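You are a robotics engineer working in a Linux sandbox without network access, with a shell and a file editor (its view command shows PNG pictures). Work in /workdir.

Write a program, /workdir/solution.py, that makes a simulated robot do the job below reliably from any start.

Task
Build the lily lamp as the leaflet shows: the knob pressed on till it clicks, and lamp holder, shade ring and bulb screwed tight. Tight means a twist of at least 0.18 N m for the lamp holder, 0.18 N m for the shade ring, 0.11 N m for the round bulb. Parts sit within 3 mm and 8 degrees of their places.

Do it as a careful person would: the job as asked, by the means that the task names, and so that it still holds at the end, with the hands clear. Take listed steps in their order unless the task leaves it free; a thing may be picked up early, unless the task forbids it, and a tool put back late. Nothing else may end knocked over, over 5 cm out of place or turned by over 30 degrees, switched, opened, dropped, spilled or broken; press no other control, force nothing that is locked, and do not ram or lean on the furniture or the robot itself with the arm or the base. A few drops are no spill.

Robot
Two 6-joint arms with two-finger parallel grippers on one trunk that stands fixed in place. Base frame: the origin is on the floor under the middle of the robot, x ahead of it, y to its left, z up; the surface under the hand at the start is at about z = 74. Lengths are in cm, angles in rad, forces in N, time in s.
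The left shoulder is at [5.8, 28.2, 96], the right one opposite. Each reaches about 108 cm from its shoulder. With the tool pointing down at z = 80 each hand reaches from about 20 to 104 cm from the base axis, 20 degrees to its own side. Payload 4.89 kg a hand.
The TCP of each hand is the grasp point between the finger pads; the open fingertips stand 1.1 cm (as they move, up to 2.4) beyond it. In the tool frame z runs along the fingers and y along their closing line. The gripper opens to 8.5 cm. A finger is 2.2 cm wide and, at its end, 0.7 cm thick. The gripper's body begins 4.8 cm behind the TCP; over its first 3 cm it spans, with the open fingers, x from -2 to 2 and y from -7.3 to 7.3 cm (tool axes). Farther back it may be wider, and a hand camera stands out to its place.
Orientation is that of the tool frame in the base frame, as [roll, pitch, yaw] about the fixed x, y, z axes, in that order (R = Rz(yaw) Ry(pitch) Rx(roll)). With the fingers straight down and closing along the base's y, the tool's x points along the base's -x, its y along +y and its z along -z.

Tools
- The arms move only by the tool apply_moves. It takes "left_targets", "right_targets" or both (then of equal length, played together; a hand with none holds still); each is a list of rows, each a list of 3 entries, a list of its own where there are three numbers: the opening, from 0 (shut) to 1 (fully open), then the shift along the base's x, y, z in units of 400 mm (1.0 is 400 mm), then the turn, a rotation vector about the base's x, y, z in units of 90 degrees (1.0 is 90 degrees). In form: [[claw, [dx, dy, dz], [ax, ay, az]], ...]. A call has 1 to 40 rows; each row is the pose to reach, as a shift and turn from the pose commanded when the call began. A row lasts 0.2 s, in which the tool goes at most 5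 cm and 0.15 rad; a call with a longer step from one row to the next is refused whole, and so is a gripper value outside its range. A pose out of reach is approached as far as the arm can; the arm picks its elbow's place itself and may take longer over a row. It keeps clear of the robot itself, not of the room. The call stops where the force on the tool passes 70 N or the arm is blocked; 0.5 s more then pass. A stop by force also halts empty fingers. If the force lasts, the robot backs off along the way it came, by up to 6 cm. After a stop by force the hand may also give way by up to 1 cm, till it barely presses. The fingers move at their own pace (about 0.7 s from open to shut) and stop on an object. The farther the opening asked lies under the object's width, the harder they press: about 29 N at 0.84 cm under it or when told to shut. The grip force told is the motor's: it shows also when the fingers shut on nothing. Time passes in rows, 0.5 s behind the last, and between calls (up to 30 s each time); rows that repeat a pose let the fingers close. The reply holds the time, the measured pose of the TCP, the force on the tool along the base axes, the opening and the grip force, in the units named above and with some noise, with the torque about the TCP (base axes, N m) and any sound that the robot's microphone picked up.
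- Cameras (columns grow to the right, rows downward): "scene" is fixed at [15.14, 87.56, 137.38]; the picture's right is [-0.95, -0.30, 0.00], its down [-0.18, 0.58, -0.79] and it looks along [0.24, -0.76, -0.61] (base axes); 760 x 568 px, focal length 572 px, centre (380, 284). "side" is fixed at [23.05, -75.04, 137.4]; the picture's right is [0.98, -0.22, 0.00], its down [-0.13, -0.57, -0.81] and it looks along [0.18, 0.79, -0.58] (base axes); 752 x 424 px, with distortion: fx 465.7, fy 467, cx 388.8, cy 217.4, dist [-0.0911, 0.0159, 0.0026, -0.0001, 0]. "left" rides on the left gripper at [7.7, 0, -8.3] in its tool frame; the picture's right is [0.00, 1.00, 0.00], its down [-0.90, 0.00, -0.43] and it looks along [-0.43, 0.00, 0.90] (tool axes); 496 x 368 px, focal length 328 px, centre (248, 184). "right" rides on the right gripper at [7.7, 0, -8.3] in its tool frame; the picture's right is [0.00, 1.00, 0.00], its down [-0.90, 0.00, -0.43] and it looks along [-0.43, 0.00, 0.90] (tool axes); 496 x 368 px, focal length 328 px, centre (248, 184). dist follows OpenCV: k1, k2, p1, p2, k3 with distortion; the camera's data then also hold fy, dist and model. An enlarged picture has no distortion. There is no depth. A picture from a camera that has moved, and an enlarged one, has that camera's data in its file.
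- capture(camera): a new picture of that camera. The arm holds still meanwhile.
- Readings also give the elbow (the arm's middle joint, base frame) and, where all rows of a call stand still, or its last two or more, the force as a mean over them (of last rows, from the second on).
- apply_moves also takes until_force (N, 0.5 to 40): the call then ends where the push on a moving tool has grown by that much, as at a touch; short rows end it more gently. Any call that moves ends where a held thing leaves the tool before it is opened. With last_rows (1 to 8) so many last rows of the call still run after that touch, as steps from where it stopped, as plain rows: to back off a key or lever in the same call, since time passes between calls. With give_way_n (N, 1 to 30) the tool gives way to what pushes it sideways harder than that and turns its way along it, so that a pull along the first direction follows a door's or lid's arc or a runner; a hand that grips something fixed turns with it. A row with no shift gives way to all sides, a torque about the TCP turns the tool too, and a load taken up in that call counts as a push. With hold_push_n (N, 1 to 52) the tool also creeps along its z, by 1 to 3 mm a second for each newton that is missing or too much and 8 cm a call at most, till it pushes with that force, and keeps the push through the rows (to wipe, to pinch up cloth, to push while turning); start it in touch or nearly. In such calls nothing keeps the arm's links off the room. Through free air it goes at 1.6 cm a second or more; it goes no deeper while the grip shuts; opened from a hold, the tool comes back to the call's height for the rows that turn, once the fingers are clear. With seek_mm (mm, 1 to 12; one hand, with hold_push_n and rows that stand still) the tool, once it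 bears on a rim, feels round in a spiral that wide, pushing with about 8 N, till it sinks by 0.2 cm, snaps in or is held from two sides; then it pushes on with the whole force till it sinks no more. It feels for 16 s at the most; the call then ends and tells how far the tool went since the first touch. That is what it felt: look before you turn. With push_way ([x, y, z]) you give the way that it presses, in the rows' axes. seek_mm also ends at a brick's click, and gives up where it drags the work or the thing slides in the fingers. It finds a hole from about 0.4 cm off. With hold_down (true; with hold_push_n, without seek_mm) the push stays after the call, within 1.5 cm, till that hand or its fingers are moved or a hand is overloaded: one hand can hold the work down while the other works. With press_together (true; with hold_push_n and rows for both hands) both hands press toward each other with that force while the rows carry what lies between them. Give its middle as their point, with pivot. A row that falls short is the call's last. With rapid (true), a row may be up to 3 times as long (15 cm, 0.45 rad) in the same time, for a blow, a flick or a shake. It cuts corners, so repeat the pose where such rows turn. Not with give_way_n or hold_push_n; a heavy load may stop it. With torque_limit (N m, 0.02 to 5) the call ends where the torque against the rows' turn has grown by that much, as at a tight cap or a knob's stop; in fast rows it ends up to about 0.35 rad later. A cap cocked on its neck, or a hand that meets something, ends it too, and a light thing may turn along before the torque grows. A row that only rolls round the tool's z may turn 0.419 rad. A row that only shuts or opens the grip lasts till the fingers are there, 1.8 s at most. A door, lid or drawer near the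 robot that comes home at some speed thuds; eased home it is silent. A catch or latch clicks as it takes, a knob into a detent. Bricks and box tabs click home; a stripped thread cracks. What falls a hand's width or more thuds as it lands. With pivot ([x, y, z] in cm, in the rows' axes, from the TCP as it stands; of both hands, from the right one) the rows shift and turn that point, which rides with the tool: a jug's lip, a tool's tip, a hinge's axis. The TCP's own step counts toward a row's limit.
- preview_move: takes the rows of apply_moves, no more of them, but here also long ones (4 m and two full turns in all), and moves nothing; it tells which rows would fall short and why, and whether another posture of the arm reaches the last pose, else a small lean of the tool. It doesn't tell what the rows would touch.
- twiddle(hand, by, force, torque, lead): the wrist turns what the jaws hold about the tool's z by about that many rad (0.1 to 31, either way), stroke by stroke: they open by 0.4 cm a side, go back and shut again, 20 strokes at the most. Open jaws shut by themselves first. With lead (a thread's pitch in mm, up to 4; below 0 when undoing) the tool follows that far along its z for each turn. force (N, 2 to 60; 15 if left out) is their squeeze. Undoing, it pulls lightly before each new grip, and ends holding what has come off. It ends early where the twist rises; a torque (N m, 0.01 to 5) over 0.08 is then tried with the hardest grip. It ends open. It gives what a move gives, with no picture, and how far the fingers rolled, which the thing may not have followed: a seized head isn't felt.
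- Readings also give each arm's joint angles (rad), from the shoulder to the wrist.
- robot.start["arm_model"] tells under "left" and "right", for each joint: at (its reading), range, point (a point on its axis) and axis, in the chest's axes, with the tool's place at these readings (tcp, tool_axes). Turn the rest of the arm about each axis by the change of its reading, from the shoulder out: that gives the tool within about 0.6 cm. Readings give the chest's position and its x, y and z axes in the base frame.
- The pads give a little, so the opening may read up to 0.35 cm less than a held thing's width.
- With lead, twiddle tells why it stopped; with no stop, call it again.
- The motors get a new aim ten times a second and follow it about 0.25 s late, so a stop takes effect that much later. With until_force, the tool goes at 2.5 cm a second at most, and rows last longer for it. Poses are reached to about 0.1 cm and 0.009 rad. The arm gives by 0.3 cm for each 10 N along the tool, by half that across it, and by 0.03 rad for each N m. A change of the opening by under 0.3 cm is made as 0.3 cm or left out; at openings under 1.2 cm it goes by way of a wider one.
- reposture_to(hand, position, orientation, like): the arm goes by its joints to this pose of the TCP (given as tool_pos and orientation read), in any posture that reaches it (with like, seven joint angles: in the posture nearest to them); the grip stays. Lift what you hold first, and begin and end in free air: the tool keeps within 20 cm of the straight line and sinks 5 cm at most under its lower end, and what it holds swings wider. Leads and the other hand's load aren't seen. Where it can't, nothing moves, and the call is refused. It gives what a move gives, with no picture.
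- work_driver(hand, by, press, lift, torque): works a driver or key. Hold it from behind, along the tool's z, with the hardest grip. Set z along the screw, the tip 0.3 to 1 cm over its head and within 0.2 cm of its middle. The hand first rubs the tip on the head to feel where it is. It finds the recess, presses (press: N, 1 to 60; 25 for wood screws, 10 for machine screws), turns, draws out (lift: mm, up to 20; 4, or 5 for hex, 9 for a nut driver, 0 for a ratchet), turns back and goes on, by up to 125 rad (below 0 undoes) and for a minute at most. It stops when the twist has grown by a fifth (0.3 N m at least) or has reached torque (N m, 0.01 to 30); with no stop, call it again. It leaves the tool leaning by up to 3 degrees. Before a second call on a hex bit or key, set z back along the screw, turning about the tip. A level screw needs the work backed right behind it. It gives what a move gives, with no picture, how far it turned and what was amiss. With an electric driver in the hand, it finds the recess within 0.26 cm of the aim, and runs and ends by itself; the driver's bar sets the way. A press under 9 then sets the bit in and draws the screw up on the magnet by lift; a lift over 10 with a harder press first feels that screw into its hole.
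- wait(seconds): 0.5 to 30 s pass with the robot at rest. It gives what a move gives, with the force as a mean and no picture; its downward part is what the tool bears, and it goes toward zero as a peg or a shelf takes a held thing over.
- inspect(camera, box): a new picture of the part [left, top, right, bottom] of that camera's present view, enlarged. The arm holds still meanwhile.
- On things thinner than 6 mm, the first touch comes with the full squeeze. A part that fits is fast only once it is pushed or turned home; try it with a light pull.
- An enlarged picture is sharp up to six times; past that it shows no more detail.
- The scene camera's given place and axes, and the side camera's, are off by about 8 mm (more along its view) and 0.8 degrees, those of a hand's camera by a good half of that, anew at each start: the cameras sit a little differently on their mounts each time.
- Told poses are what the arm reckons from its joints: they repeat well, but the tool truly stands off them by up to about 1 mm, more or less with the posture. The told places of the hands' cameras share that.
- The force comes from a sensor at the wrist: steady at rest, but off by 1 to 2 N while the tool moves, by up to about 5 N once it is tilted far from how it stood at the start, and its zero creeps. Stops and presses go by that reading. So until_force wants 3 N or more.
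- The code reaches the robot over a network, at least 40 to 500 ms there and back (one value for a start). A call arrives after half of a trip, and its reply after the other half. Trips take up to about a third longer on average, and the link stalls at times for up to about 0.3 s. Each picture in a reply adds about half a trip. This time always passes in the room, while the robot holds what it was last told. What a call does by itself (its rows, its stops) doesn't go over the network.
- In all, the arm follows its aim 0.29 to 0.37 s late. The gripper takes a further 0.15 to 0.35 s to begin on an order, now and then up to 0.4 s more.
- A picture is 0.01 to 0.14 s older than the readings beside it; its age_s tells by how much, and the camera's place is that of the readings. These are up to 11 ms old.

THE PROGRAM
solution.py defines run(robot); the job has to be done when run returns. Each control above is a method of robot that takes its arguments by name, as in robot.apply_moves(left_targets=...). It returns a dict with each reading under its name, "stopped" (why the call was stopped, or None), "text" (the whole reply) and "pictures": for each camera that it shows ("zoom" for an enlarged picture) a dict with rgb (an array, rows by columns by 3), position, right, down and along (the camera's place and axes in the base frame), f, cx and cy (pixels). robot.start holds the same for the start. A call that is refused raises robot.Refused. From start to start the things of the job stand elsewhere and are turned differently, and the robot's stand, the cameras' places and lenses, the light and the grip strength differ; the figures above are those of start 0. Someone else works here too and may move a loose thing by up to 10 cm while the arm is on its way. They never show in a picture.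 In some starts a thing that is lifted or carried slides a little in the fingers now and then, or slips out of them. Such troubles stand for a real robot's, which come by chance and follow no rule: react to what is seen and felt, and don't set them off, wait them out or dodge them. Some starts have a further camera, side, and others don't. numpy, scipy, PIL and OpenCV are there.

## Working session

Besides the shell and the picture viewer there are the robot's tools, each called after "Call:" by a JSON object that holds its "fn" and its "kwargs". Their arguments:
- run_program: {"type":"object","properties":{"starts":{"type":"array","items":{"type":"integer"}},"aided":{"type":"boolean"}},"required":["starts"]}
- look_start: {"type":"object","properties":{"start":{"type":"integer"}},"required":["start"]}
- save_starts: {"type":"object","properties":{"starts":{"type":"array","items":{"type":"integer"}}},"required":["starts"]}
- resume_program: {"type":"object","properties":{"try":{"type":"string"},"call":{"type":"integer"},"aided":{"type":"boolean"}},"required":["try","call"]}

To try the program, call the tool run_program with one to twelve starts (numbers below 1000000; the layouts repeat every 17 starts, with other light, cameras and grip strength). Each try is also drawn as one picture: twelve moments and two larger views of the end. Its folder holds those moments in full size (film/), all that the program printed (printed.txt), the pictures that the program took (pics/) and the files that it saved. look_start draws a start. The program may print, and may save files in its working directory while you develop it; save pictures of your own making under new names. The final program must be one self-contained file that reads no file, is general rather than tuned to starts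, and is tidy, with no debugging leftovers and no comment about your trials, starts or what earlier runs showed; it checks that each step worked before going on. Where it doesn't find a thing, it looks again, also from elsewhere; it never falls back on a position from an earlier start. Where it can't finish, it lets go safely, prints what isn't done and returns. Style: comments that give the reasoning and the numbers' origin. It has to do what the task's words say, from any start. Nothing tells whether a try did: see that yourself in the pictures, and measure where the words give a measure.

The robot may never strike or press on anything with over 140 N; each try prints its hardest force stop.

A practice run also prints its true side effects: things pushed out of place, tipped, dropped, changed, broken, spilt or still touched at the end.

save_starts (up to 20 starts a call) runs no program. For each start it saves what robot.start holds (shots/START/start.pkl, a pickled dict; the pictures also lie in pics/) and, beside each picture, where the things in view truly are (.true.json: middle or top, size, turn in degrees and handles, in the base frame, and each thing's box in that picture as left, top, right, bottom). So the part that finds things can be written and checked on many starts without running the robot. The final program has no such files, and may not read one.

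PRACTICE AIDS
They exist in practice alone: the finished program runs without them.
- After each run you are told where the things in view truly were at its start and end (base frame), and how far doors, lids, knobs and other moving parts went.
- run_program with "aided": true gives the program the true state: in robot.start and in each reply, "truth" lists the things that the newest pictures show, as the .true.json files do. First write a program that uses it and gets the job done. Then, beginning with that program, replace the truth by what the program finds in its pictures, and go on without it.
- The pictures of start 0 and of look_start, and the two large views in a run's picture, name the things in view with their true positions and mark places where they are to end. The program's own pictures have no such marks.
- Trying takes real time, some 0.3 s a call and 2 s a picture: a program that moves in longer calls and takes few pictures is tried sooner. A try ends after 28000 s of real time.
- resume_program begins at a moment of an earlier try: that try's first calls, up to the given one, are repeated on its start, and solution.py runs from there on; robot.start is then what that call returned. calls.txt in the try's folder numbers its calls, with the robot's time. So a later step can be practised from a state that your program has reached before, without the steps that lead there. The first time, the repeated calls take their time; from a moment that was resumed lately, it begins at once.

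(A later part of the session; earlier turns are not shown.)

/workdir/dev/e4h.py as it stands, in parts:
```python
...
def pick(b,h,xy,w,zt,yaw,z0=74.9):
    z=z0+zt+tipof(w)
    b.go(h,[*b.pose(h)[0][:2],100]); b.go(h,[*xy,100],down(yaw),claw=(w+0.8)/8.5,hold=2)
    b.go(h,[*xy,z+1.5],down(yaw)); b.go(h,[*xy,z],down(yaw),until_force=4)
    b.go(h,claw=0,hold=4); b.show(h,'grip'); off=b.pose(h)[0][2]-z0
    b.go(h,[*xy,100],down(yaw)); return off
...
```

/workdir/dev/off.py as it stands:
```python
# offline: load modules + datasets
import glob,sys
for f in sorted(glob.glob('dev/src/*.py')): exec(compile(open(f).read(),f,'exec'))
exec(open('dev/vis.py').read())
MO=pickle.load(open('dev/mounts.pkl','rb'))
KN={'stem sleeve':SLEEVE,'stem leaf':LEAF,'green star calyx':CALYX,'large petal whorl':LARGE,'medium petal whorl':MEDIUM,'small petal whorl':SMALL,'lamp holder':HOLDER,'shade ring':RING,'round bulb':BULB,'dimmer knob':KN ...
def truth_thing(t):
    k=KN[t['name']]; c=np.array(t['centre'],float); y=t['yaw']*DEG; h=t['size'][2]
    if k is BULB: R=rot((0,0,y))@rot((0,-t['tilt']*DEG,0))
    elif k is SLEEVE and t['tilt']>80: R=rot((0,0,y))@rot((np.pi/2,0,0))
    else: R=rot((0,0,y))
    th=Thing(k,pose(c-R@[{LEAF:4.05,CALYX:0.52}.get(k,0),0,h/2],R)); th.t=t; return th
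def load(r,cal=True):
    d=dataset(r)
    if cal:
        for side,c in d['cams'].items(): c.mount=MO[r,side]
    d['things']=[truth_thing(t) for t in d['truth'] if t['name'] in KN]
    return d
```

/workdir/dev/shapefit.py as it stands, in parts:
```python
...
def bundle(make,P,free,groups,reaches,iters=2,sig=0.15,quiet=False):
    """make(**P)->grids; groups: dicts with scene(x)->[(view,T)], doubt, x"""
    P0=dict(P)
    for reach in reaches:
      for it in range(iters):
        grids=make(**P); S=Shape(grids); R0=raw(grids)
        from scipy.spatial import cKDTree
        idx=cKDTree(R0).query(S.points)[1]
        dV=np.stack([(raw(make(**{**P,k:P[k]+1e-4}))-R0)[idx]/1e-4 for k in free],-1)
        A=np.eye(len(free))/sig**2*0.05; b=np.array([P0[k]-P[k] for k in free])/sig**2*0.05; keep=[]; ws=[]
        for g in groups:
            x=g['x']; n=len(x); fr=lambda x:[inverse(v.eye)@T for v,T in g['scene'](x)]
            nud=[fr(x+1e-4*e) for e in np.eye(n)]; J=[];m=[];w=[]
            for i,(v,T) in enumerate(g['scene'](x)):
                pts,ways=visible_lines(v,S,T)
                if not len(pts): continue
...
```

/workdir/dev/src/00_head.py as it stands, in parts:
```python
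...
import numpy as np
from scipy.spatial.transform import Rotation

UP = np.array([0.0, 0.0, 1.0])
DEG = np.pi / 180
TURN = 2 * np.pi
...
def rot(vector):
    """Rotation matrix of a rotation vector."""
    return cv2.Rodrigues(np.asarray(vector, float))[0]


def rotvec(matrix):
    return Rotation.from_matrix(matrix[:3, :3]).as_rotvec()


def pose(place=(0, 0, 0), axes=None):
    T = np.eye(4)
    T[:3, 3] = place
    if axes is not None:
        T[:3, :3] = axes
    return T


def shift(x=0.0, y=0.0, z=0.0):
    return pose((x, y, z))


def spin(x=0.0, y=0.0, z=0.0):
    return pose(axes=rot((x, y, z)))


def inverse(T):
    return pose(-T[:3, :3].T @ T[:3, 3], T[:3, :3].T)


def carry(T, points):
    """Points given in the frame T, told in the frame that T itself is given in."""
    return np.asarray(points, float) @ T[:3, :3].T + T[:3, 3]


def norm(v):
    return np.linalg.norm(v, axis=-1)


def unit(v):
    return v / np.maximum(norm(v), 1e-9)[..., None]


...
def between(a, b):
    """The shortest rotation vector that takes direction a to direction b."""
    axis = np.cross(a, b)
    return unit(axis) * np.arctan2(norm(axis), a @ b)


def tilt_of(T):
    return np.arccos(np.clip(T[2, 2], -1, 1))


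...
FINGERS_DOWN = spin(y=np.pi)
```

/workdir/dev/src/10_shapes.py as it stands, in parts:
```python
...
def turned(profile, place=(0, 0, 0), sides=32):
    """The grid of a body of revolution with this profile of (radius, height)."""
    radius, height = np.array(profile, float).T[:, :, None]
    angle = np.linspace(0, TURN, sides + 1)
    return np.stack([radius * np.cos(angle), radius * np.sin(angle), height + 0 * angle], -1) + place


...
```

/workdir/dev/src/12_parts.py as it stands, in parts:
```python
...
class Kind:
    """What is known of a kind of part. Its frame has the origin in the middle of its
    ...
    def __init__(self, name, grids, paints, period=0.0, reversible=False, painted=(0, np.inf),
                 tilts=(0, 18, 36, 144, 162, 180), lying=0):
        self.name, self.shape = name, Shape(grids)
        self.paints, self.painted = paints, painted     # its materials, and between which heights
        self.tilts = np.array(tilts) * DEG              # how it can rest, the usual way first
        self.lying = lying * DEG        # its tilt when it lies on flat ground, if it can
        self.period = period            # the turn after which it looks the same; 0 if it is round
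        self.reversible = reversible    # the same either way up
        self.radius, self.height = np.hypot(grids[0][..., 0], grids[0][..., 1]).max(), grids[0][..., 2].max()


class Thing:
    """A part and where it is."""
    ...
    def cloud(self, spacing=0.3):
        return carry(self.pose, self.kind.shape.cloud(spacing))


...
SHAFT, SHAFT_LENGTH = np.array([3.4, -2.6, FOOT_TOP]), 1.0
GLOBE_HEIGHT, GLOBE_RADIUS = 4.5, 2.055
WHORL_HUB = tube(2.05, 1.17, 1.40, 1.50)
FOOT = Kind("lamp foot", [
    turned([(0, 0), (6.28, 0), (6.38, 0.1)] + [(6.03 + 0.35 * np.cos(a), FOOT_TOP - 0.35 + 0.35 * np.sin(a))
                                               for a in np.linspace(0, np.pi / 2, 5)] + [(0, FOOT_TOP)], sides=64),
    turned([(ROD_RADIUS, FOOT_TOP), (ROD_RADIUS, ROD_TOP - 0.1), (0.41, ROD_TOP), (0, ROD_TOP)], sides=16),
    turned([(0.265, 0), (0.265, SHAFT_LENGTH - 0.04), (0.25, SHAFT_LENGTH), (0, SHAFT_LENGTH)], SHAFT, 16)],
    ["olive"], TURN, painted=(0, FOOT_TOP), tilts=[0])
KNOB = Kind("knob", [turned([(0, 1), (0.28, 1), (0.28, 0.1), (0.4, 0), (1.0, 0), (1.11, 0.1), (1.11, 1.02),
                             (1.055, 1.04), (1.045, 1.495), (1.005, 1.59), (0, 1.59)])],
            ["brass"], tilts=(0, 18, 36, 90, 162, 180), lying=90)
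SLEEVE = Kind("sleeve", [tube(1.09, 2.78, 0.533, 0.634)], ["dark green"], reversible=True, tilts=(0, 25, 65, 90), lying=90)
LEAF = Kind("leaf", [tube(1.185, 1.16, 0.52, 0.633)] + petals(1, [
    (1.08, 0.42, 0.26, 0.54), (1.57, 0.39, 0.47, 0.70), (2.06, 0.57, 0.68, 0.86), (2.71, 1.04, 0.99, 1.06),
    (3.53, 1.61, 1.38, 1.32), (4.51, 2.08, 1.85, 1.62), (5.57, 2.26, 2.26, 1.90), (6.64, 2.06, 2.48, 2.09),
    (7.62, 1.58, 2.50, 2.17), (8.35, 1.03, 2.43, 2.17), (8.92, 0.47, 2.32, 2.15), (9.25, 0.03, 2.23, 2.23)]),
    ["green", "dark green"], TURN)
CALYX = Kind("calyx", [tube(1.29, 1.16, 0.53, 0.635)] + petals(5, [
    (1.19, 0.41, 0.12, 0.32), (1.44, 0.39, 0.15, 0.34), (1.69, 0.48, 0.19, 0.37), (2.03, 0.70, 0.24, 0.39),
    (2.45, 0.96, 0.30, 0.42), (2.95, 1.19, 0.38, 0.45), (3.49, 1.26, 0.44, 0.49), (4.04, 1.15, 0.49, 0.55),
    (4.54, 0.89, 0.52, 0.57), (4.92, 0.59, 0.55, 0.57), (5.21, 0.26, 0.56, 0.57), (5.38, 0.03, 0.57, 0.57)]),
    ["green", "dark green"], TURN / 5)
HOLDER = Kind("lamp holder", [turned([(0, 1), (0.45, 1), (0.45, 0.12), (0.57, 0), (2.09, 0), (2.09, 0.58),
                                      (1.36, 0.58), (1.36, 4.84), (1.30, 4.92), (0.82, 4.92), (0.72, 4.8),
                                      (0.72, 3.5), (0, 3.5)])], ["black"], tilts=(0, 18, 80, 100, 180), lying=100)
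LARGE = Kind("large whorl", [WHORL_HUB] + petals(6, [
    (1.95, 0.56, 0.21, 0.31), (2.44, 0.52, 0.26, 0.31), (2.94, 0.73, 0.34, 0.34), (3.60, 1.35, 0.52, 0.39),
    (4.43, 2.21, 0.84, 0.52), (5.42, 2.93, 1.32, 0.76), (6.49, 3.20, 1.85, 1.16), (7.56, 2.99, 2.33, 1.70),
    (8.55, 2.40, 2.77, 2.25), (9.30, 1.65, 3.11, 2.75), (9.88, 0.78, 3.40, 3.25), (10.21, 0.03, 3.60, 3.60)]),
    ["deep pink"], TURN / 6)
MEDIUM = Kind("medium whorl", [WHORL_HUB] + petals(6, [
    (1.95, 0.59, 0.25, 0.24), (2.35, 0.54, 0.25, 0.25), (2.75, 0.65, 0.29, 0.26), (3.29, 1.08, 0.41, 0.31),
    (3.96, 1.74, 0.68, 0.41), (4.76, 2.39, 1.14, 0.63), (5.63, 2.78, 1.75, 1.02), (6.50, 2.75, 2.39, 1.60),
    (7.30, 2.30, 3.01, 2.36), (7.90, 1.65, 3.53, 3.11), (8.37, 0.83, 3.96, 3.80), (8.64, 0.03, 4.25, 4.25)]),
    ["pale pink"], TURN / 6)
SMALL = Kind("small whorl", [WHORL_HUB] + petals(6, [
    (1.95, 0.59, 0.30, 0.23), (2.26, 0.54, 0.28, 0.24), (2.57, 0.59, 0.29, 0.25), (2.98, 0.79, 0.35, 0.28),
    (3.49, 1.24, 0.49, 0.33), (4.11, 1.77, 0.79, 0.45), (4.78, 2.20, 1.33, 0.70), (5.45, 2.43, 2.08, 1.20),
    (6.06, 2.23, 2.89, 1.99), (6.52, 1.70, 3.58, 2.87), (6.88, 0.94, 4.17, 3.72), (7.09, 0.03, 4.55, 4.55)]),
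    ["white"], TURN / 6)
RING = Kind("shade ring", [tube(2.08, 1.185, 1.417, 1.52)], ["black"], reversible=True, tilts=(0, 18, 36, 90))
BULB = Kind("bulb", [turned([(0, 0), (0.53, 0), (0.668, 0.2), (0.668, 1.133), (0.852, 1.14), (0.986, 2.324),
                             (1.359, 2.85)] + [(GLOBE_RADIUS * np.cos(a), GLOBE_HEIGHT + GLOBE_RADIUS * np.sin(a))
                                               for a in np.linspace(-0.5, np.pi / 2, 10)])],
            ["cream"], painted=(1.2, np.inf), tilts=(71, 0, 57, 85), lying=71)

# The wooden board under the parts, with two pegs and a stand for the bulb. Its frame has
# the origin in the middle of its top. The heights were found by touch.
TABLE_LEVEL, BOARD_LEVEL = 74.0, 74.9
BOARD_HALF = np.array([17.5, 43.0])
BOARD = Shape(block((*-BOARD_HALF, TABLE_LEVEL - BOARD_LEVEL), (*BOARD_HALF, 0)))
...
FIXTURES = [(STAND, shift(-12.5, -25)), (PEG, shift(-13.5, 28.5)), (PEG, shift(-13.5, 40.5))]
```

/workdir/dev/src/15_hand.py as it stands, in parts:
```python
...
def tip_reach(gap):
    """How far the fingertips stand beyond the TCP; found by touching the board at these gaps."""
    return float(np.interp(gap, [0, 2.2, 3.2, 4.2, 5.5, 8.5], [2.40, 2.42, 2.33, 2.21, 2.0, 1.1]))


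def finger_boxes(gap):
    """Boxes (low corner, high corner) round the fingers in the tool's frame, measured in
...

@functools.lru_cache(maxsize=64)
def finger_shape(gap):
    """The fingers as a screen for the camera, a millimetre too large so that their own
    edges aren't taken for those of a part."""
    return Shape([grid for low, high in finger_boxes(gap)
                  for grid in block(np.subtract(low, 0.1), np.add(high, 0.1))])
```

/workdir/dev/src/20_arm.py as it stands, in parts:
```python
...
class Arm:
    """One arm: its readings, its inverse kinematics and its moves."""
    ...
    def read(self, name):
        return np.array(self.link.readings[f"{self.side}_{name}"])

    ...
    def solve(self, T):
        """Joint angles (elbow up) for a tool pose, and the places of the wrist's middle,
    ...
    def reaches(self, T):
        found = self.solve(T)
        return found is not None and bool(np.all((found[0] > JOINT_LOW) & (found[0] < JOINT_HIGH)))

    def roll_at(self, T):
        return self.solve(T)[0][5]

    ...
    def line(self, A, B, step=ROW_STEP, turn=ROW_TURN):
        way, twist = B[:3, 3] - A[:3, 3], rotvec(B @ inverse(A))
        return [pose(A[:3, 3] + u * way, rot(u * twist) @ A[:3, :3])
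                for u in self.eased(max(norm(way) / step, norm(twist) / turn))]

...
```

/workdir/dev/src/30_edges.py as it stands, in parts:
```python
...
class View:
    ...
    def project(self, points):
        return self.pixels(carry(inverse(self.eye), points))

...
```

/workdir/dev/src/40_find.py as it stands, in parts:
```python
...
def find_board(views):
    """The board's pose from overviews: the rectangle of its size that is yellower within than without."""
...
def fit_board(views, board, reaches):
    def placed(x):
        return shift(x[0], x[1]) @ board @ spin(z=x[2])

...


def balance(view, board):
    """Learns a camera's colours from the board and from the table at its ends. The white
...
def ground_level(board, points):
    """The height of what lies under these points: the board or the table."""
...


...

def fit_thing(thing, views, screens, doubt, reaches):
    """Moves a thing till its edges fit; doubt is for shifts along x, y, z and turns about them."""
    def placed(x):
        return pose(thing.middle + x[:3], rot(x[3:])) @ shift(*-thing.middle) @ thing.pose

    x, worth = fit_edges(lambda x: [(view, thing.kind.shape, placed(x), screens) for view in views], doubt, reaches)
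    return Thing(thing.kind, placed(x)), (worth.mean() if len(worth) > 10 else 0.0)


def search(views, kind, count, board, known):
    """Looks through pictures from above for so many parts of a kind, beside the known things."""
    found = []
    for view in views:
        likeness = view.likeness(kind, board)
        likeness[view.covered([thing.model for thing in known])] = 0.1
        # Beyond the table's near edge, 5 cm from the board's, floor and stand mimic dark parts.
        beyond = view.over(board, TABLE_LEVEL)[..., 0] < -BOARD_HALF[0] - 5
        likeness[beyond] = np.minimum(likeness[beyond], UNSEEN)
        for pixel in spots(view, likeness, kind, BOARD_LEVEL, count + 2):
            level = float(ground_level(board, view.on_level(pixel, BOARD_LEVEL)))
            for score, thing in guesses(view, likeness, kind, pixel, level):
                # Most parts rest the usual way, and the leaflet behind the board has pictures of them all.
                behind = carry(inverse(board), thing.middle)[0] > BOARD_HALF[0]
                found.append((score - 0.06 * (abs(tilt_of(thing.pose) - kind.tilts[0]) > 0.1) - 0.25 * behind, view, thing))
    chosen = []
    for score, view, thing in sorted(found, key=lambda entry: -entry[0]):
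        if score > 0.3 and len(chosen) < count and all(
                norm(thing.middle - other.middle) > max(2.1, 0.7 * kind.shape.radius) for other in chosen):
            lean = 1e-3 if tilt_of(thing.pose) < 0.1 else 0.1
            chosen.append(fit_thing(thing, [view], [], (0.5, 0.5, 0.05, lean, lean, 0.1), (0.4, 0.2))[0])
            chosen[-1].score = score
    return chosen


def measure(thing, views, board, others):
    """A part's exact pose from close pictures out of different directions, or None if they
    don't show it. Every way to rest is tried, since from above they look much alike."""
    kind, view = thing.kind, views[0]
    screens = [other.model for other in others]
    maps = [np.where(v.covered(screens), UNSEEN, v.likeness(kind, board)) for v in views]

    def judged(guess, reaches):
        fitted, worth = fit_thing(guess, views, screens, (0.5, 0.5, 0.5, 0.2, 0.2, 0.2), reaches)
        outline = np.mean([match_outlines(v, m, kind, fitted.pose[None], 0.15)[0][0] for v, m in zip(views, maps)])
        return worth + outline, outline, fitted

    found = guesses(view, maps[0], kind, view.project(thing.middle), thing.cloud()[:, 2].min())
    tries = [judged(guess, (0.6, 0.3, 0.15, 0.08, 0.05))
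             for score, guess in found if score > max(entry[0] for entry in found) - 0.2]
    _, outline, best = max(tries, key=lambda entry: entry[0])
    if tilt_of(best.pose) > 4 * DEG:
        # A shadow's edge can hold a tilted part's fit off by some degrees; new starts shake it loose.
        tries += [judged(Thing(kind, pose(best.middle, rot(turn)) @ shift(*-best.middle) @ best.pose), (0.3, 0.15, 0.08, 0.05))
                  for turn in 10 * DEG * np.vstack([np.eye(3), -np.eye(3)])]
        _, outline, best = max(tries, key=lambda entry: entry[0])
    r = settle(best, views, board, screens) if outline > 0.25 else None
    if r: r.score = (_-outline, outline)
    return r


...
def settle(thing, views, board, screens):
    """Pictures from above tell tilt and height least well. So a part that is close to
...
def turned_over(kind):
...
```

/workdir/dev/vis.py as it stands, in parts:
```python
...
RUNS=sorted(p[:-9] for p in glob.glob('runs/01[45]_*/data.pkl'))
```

View /workdir/v/a.png

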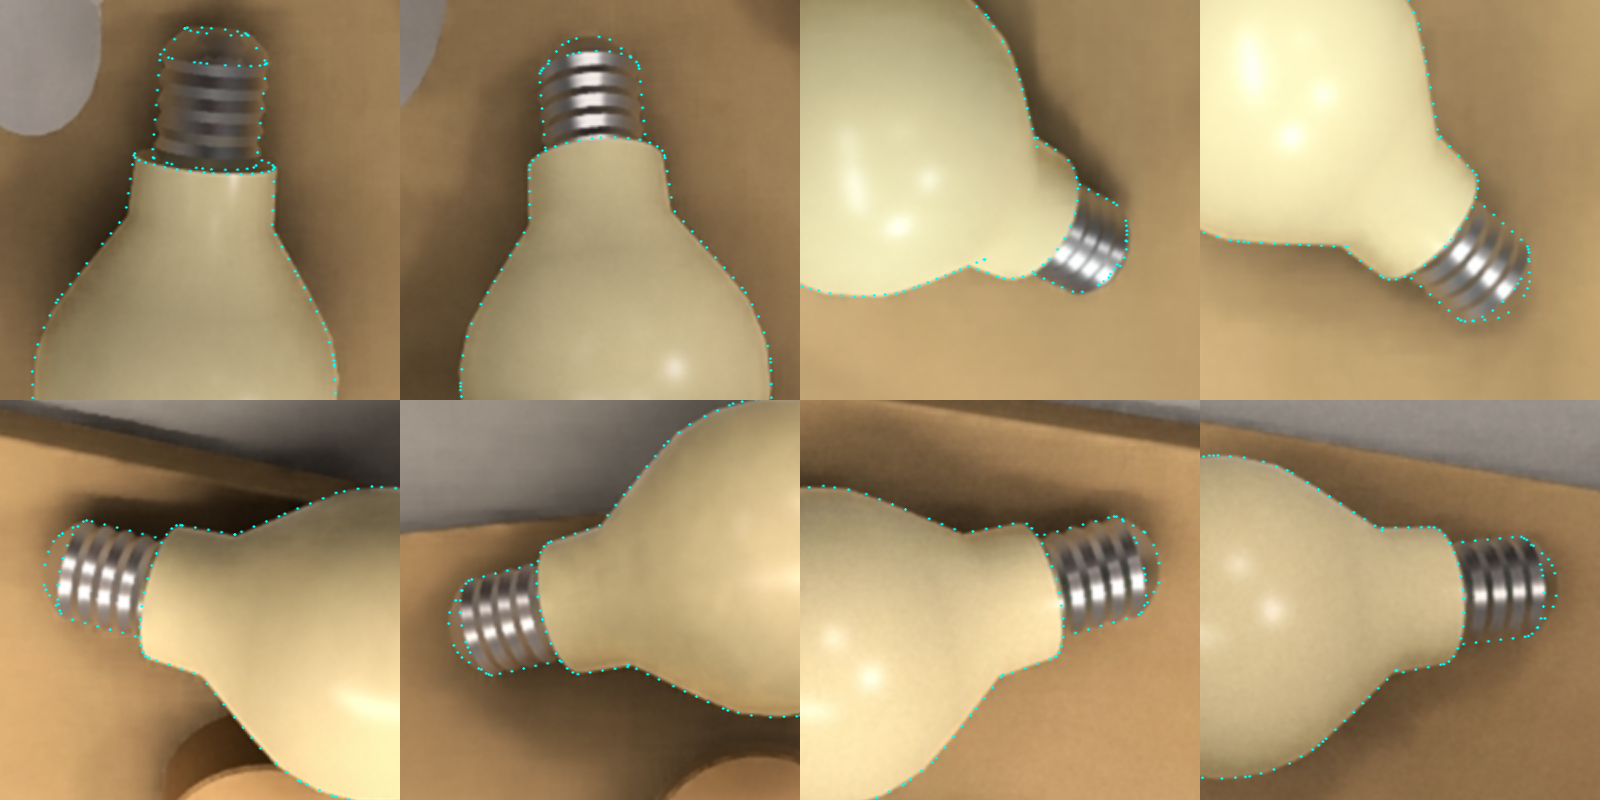

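```bash
cd /workdir && export OMP_NUM_THREADS=1 && python - <<'E'
s=open('dev/src/12_parts.py').read()
a=s.index('BULB = Kind'); b=s.index('# The wooden board')
s=s[:a]+'''BULB = Kind("bulb", [turned([(0, 0), (0.39, 0), (0.67, 0.32), (0.67, 1.59), (0.91, 1.6), (0.965, 2.39), (1.353, 2.96)]
                            + [(GLOBE_RADIUS * np.cos(a), GLOBE_HEIGHT + GLOBE_RADIUS * np.sin(a))
                               for a in np.linspace(-0.5, np.pi / 2, 10)])],
            ["cream"], painted=(1.6, np.inf), tilts=(71, 0, 57, 85), lying=71)

'''+s[b:]
s=s.replace("GLOBE_RADIUS = 4.5, 2.055","GLOBE_RADIUS = 4.61, 2.055")
s=s.replace('''        self.radius, self.height = np.hypot(grids[0][..., 0], grids[0][..., 1]).max(), grids[0][..., 2].max()
''','''        self.height = grids[0][..., 2].max()            # of its body or hub
''')
open('dev/src/12_parts.py','w').write(s)
s=open('dev/src/40_find.py').read()
s=s.replace('''def fit_thing(thing, views, screens, doubt, reaches):
    """Moves a thing till its edges fit; doubt is for shifts along x, y, z and turns about them."""
    def placed(x):
        return pose(thing.middle + x[:3], rot(x[3:])) @ shift(*-thing.middle) @ thing.pose
''','''def fit_thing(thing, views, screens, doubt, reaches, frame=None):
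    """Moves a thing till its edges fit, and tells how well they do. The doubts are for shifts along
    and turns about the axes of the frame, which is upright in the thing's middle if not given."""
    frame = pose(thing.middle) if frame is None else frame
    within = inverse(frame) @ thing.pose

    def placed(x):
        return frame @ pose(x[:3], rot(x[3:])) @ within
''')
s=s.replace('''    r = settle(best, views, board, screens) if outline > 0.25 else None
    if r: r.score = (_-outline, outline)
    return r''','''    return settle(best, views, board, screens) if outline > 0.25 else None''')
s=s.replace('''            chosen[-1].score = score
''','')
open('dev/src/40_find.py','w').write(s)
s=open('dev/src/00_head.py').read()
s=s.replace("from scipy.spatial.transform","from scipy.spatial import cKDTree\nfrom scipy.spatial.transform")
open('dev/src/00_head.py','w').write(s)
s=open('dev/src/15_hand.py').read()
s+='''

@functools.lru_cache(maxsize=64)
def hand_boxes(gap):
    """The middles and half sizes of boxes round the whole hand; the first four are the fingertips."""
    fingers, wide = finger_boxes(gap), 5.9 + 0.165 * gap
    boxes = np.array(fingers[:2] + fingers[4:6] + fingers[2:4] + fingers[6:] + [
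        ((-2, -wide, -10.1), (2, wide, -4.8)),          # body
        ((-3.75, -3.75, -17), (3.75, 3.75, -10.1)),     # its round end
        ((-4.5, -4.5, -29), (4.5, 4.5, -17)),           # wrist
        ((-5.7, -1.5, -12), (-3.5, 1.5, -8.3)),         # connector
        ((3.5, -1.3, -12.5), (7, 1.3, -9)),             # camera's stalk
        ((6.6, -1.3, -11.3), (10, 1.3, -7.9))])         # camera
    return boxes.mean(1), (boxes[:, 1] - boxes[:, 0]) / 2
'''
open('dev/src/15_hand.py','w').write(s)
E
cat > dev/src/50_plan.py <<'E'

# ------------------------------------------------------------------ keeping clear

CORNERS = np.array(list(itertools.product((-1, 1), repeat=3)))
JOINT_RADIUS = 6.0      # of balls round the joints of the wrist


class Room:
    """What the hand must keep clear of. The fingertips may come close to what they work
    on (near); everything else of the hand, and all other things (far), want more room."""

    def __init__(self, board, near, far):
        self.board = board
        rim = BOARD.cloud(0.4) if len(near) or len(far) else np.zeros((0, 3))
        rim = rim[(rim[:, 2] == 0) & np.any(np.abs(rim[:, :2]) > BOARD_HALF - 0.01, axis=1)]
        close = np.vstack([carry(board, rim)] + [thing.cloud() for thing in near])
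        self.points = np.vstack([close] + [thing.cloud() for thing in far])
        self.is_near = np.arange(len(self.points)) < len(close)
        self.tree = cKDTree(self.points)

    def headroom(self, points):
        """How far points are from the ground and from the zones of things that aren't measured:
        the leaflet, which leans back from just behind the board and ends at z = 100.5; the potted
        flowers beyond the board's far right corner; and the robot's own trunk."""
        x, y, _ = np.moveaxis(carry(inverse(self.board), points), -1, 0)
        z = points[..., 2]
        leaflet = np.maximum(0.89 * (BOARD_HALF[0] + 0.5 + 0.5 * (z - TABLE_LEVEL) - x), z - 101.5)
        flowers = np.max([24 - x, y + 46, z - 110], axis=0)
        trunk = np.maximum(points[..., 0] - 14, z - 112)
        return np.min([z - ground_level(self.board, points), leaflet, flowers, trunk], axis=0)

    def hand_room(self, T, gap):
        """The room round the hand at T, up to 4 cm; below zero if even the fingertips lack theirs."""
        middles, halves = hand_boxes(round(gap, 1))
        free = self.headroom(carry(T, middles[:, None] + halves[:, None] * CORNERS)).min(1)
        tips, rest = free[:4].min(), min(free[4:].min(), 4.0)
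        local = carry(inverse(T), self.points)
        around = np.all((local > (-10, -12, -33)) & (local < (14, 12, 6.5)), axis=1)
        if around.any():
            distances = norm(np.maximum(np.abs(local[around, None] - middles) - halves, 0))
            to_tips, near = distances[:, :4].min(1), self.is_near[around]
            tips = min(tips, to_tips[near].min(initial=4))
            rest = min(rest, to_tips[~near].min(initial=4), distances[:, 4:].min())
        return rest if tips > 0.08 else -1.0

    def room_for(self, points):
        return min(self.tree.query(points, distance_upper_bound=8)[0].min(), self.headroom(points).min())

    def suits(self, arm, T):
        """Whether the arm reaches T with its wrist clear."""
        return arm.reaches(T) and self.room_for(arm.solve(T)[1]) > JOINT_RADIUS


# ---------------------------------------------------------------- planning a grip

# For each kind: the width that the pads close on; the heights on the part, best first, that the pads'
# lowest corner may come down to (over the petals' necks, over the holder's flange); and the directions
# in which they can close (on a whorl between the petals).
ALL_ROUND, BETWEEN_PETALS = np.arange(0, 360, 15), np.arange(30, 360, 60)
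GRIPS = {KNOB: (2.2, (0.3,), ALL_ROUND), SLEEVE: (2.18, (0.7, 0.3), ALL_ROUND),
         LEAF: (2.37, (0.2, 0.45), ALL_ROUND), CALYX: (2.58, (0.5,), np.arange(0, 360, 18)),
         HOLDER: (2.72, (2.2,), ALL_ROUND), RING: (4.16, (0.25, 0.5), ALL_ROUND), BULB: (4.11, (0,), ALL_ROUND),
         LARGE: (4.1, (0.5,), BETWEEN_PETALS), MEDIUM: (4.1, (0.5,), BETWEEN_PETALS), SMALL: (4.1, (0.5,), BETWEEN_PETALS)}
PLAY = 0.9              # how much wider than a part the fingers open
STEEPEST = 65 * DEG     # beyond this lean the wrist comes down to the table


def width_of(kind):
    return GRIPS[kind][0]


def grip(kind, closing, lean, floor, lying):
    """The tool's pose in a part's frame: closing across its axis in the given direction, and
    leaning from that axis about the closing line."""
    tip, slant = tip_reach(width_of(kind)), abs(lean)
    axes = spin(z=closing - np.pi / 2) @ spin(y=-lean) @ FINGERS_DOWN
    if kind is BULB:
        return shift(z=GLOBE_HEIGHT) @ axes @ shift(z=1.0 - tip)
    if slant > np.pi / 2:
        return turned_over(kind) @ grip(kind, -closing, np.sign(lean) * (np.pi - slant), 0.3, lying)
    # A leaning pad covers most of a low hub if its lowest corner is near the part's axis. On a lying
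    # part its other corner (the pad is 2.2 wide) has to stay 0.2 over the ground.
    aside = max(0.3, 1.1 - 1.55 * slant, (2.2 * np.cos(slant) - width_of(kind) / 2 + 0.2) if lying else 0)
    corners = carry(axes, [(-1.1, 0, tip), (1.1, 0, tip)])
    lowest, other = corners[np.argsort(corners[:, 2])]
    return pose(unit((lowest - other) * [1, 1, 0]) * aside + floor * UP - lowest) @ axes


def squared(thing):
    """The frames to lay grips out in. A round part's is turned so that x points downhill, which makes
    one closing line level; a reversible part has one for each end."""
    T = thing.pose
    if not thing.kind.period:
        T = pose(T[:3, 3], rot(between(UP, T[:3, 2])) @ rot((0, 0, np.arctan2(T[1, 2], T[0, 2]) * (tilt_of(T) > 0.01))))
    return [T, T @ turned_over(thing.kind)] if thing.kind.reversible and tilt_of(T) > 45 * DEG else [T]


def lean_of(tool):
    return np.pi - tilt_of(tool)


def way_in(P):
    """The poses on the way to a grip P: a start, a place to look from, and one just over it."""
    over = shift(z=2) @ P
    return [over @ shift(z=-9), over @ shift(z=-4.5), over]


def above(T, heights=(0, 1.5, 3.5, 6, 9, 12, 16)):
    return [shift(z=height) @ T for height in heights]


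class Plan:
    """A hand, a part with the tool's pose on it (both in the base frame), and where the part goes."""

    def __init__(self, arm, thing, pick, goal, cost):
        self.arm, self.thing, self.pick, self.goal, self.cost = arm, thing, pick, goal, cost


def best_plan(arms, thing, goals, pick_room, place_room, lamp_room, straight=False, shunned=()):
    """The cheapest grip that can take a thing and bring it to one of the goal poses, or None.
    Leaning costs, so does little room, and so does reaching over to the other arm's side.

    pick_room has the thing in it; lamp_room and place_room haven't. A straight grip has the tool
    along the part's axis. Plans like the shunned ones have failed before."""
    kind, gap = thing.kind, width_of(thing.kind) + PLAY
    _, floors, closings = GRIPS[kind]
    options = []
    for T in squared(thing):
        leans = [0.0] if straight else np.unique(np.round(np.concatenate(
            [np.arange(-170, 180, 10) * DEG, [tilt_of(T), -tilt_of(T)]]), 3))
        for closing, lean, (rank, floor) in itertools.product(closings * DEG, leans, enumerate(floors)):
            G = grip(kind, closing, lean, floor, tilt_of(T) > 60 * DEG)
            least = min(lean_of(goal @ G) for goal in goals)
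            if lean_of(T @ G) < STEEPEST and least < STEEPEST:
                # Fingers that close on a slope push the part along before they both hold it.
                options.append((lean_of(T @ G) ** 2 + least ** 2 + 2 * (T @ G)[2, 1] ** 2 + 0.15 * rank, T, G))

    rooms = {}

    def room_to_place(Q):
        key = np.round(Q, 2).tobytes()
        if key not in rooms:
            rooms[key] = min(place_room.hand_room(Q, gap - PLAY), *(place_room.hand_room(T, gap) for T in above(Q)))
        return rooms[key]

    best = None
    for cost, T, G in sorted(options, key=lambda option: option[0]):
        if best and cost + 0.15 > best.cost:
            break
        P = T @ G
        path = way_in(P) + above(way_in(P)[0], (4, 8, 13))
        able = [arm for arm in arms if all(pick_room.suits(arm, X) for X in [P] + path[:4])
                and not any(plan.arm is arm and norm(rotvec(P @ inverse(plan.pick))) < 0.3
                            and norm(P[:3, 3] - plan.pick[:3, 3]) < 2 for plan in shunned)]
        if not able or pick_room.hand_room(P, gap) < 0.3:
            continue
        room = min(pick_room.hand_room(X, gap) for X in [P] + path)
        if room < 0.3 or min(lamp_room.room_for(carry(X @ inverse(P), thing.cloud(0.6))) for X in path) < 0.2:
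            continue
        for arm, goal in itertools.product(able, goals):
            Q = goal @ G
            total = (cost + 0.3 / min(room, 2) + 0.01 * max(0, arm.sign * P[1, 3] + 5))
            if (best and total + 0.15 > best.cost) or lean_of(Q) > STEEPEST or not arm.reaches(Q):
                continue
            total += 0.01 * abs(arm.roll_at(P) - arm.roll_at(Q)) + 0.3 * max(0, abs(arm.roll_at(Q)) - 2.5, abs(arm.roll_at(P)) - 2.5)
            if room_to_place(Q) < 0.3:
                continue
            total += 0.3 / min(room_to_place(Q), 2)
            if (best is None or total < best.cost) and all(place_room.suits(arm, X) for X in above(Q, (0, 16))):
                best = Plan(arm, Thing(kind, T), P, goal, total)
    return best


def alike(kind, T):
    """The poses in which a part would look as it does at T; for a round part, a choice of them."""
    return [T @ spin(z=turn) for turn in np.arange(0, TURN - 1e-6, kind.period or 15 * DEG)]
E
cat > /tmp/t5.py <<'E'
exec(open('dev/off.py').read())
class FakeLink:
    readings={'left_grasp_force':0,'right_grasp_force':0,'left_finger_gap':8.5,'right_finger_gap':8.5}
arms=[Arm(FakeLink,s) for s in ('left','right')]
SEQ=[(KNOB,2.2,0),(SLEEVE,2.2,0),(LEAF,5.0,200),(SLEEVE,6.2,0),(LEAF,9.0,20),(SLEEVE,10.2,0),(CALYX,13.0,0),(HOLDER,14.2,0),(LARGE,14.8,0),(MEDIUM,16,30),(SMALL,17.2,0),(RING,18.4,0),(BULB,17.5,0)]
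for r in [RUNS[int(a)] for a in sys.argv[1:]]:
    d=load(r,False); far=[s['view'] for s in d['shots'] if s['tag']=='far']; V=[s['view'] for s in d['shots'] if s['tag']=='survey']
    B=find_board(far)
    for v in far: balance(v,B)
    F=[t for t in d['things'] if t.kind is FOOT][0]; F.pose[2,3]=74.9
    for side,c in d['cams'].items(): c.mount=MO[r,side]
    B=fit_board(V,B,(1,0.4,0.2)); known=[F]
    for kind,n in ((LARGE,1),(MEDIUM,1),(SMALL,1),(CALYX,1),(LEAF,2),(BULB,1),(HOLDER,1),(RING,1),(KNOB,1),(SLEEVE,3)): known+=search(V,kind,n,B,known)
    loose=[]
    for g in known[1:]:
        C=[s['view'] for s in d['shots'] if s['tag'].startswith('close') and KN[s['tag'][6:]] is g.kind and norm(s['view'].project(g.middle)-s['view'].size/2)<110]
        loose.append(measure(g,C[::-1][:2],B,[k for k in known if k is not g and norm(k.middle-g.middle)<16]) if len(C)>1 else g)
    fix=[Thing(k,B@T) for k,T in FIXTURES]; lamp=[F]; print(r)
    for kind,z,yaw in SEQ:
        goal=F.pose@shift(*(SHAFT[:2] if kind is KNOB else (0,0)),z)@spin(z=yaw*DEG); goals=alike(kind,goal); straight=kind in(HOLDER,RING,BULB)
        if kind is BULB: goals=alike(kind,fix[0].pose); straight=False
        t0=time.time(); plans=[]
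        for t in [t for t in loose if t.kind is kind]:
            rest=[o for o in loose if o is not t]
            plans.append((best_plan(arms,t,goals,Room(B,[t],rest+fix+lamp),Room(B,lamp+fix,rest),Room(B,[],lamp),straight),t))
        p,t=min(plans,key=lambda p:p[0].cost if p[0] else 99)
        if p:
            Q=p.goal@inverse(p.thing.pose)@p.pick
            print(f"  {kind.name:13s} {time.time()-t0:4.1f}s {p.arm.side:5s} cost {p.cost:.2f} tilt {tilt_of(t.pose)/DEG:.0f} lean {lean_of(p.pick)/DEG*np.sign(p.pick[2,0]+1e-6):.0f} -> {lean_of(Q)/DEG*np.sign(Q[2,0]+1e-6):.0f} roll {p.arm.roll_at(p.pick):.1f} {p.arm.roll_at(Q):.1f}",[bool(p[0]) for p in plans] if len(plans)>1 else '',flush=True)
        else: print(f"  {kind.name:13s} {time.time()-t0:4.1f}s NONE tilt {tilt_of(t.pose)/DEG:.0f}",t.middle)
        loose.remove(t); lamp.append(Thing(kind,goal))
E
python /tmp/t5.py 3 4 > /tmp/a.txt 2>&1 & python /tmp/t5.py 6 9 > /tmp/b.txt 2>&1; wait; cat /tmp/a.txt /tmp/b.txt
```

```text
runs/015_start17
  knob           5.2s left  cost 0.57 tilt 0 lean 10 -> 10 roll 2.3 2.4 
  sleeve        28.2s right cost 1.16 tilt 0 lean 30 -> 30 roll -1.6 -1.8 [True, True, True]
  leaf           2.8s left  cost 1.08 tilt 5 lean 25 -> 30 roll 0.3 -1.8 [False, True]
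  sleeve         8.6s left  cost 1.33 tilt 0 lean 30 -> 30 roll 0.3 0.1 [True, True]
  leaf           1.8s NONE tilt 33 [26.873 33.844 76.301]
  sleeve         1.3s left  cost 1.58 tilt 90 lean 40 -> -50 roll -0.1 -0.1 
  calyx          1.5s left  cost 0.30 tilt 0 lean 0 -> 0 roll -0.7 -1.0 
  lamp holder    0.8s left  cost 0.38 tilt 0 lean 0 -> 0 roll 0.4 0.4 
  large whorl    1.0s left  cost 0.59 tilt 0 lean 0 -> 0 roll -0.2 0.1 
  medium whorl   0.8s right cost 0.37 tilt 0 lean 0 -> 0 roll -0.1 -0.4 
  small whorl    0.4s right cost 0.36 tilt 0 lean 0 -> 0 roll 1.2 1.2 
  shade ring     1.4s left  cost 0.30 tilt 0 lean 0 -> 0 roll 1.2 1.2 
  bulb           0.3s NONE tilt 71 [ 29.547 -15.615  76.576]
runs/015_start22
  knob           3.9s right cost 0.59 tilt 0 lean 20 -> 20 roll -1.0 -2.5 
  sleeve        36.2s left  cost 1.16 tilt 0 lean 30 -> 30 roll -0.0 -0.0 [True, True, True]
  leaf           2.3s left  cost 1.22 tilt 0 lean 30 -> 30 roll -0.9 -2.1 [True, True]
  sleeve        21.8s right cost 1.19 tilt 0 lean 30 -> 30 roll 1.0 0.9 [True, True]
  leaf           0.4s right cost 2.05 tilt 38 lean -12 -> -50 roll -2.4 -0.6 
  sleeve         7.5s right cost 0.65 tilt 0 lean 0 -> 0 roll 0.7 1.1 
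  calyx          1.3s left  cost 0.30 tilt 0 lean 0 -> 0 roll -1.9 -2.2 
  lamp holder    0.0s NONE tilt 0 [ 24.083 -11.397  77.36 ]
  large whorl    1.0s left  cost 0.59 tilt 0 lean 0 -> 0 roll -0.4 -0.1 
  medium whorl   0.8s right cost 0.37 tilt 0 lean 0 -> 0 roll -0.3 -0.4 
  small whorl    0.5s right cost 0.37 tilt 0 lean 0 -> 0 roll -1.6 -2.0 
  shade ring     0.7s NONE tilt 0 [32.255  9.076 75.493]
  bulb           1.4s left  cost 1.59 tilt 71 lean -11 -> 60 roll -2.6 -0.5 
runs/015_start29
  knob           5.3s left  cost 0.57 tilt 0 lean 10 -> 10 roll 2.3 2.4 
  sleeve        38.0s left  cost 1.16 tilt 0 lean 30 -> 30 roll 0.1 0.1 [True, True, True]
  leaf           5.9s left  cost 1.00 tilt 36 lean 10 -> 36 roll 1.6 1.7 [True, True]
  sleeve        15.4s left  cost 1.16 tilt 0 lean -30 -> -30 roll -1.7 -1.6 [True, True]
  leaf           2.6s left  cost 0.62 tilt 0 lean 0 -> 0 roll 0.7 0.4 
  sleeve         1.3s left  cost 1.58 tilt 90 lean 40 -> -50 roll -0.3 -0.4 
  calyx          1.4s left  cost 0.30 tilt 0 lean 0 -> 0 roll 0.2 -0.0 
  lamp holder    0.7s left  cost 0.38 tilt 0 lean 0 -> 0 roll 0.6 0.7 
  large whorl    1.1s left  cost 0.59 tilt 0 lean 0 -> 0 roll -1.3 -0.9 
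  medium whorl   0.9s right cost 0.37 tilt 0 lean 0 -> 0 roll -1.2 -1.4 
  small whorl    0.7s right cost 0.45 tilt 17 lean 7 -> -10 roll 1.5 1.2 
  shade ring     0.4s NONE tilt 0 [41.241  4.658 75.493]
  bulb           0.9s left  cost 2.64 tilt 71 lean -18 -> 60 roll -0.7 -0.4 
runs/015_start35
  knob           5.0s left  cost 0.57 tilt 0 lean 10 -> 10 roll 2.4 2.5 
  sleeve        33.2s left  cost 1.16 tilt 0 lean 30 -> 30 roll -1.0 -1.2 [True, True, True]
  leaf           7.9s left  cost 1.14 tilt 0 lean 30 -> 30 roll 0.5 1.2 [True, True]
  sleeve        11.6s left  cost 1.17 tilt 0 lean -30 -> -30 roll 0.1 0.2 [True, True]
  leaf           0.7s left  cost 0.91 tilt 35 lean -2 -> -35 roll -0.8 -0.2 
  sleeve         1.1s left  cost 1.58 tilt 90 lean 40 -> -50 roll 0.1 0.2 
  calyx          1.1s left  cost 0.30 tilt 0 lean 0 -> 0 roll -0.8 -1.0 
  lamp holder    0.8s left  cost 0.38 tilt 0 lean 0 -> 0 roll -1.1 -1.1 
  large whorl    1.0s left  cost 0.59 tilt 0 lean 0 -> 0 roll -0.4 -0.8 
  medium whorl   1.0s right cost 0.41 tilt 0 lean -10 -> -10 roll -1.4 -1.7 
  small whorl    1.1s right cost 0.46 tilt 0 lean 10 -> 10 roll 2.3 2.0 
  shade ring     1.7s left  cost 0.31 tilt 0 lean 0 -> 0 roll 1.4 1.2 
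  bulb           0.4s right cost 1.10 tilt 71 lean 31 -> -40 roll 0.0 -0.1 
```

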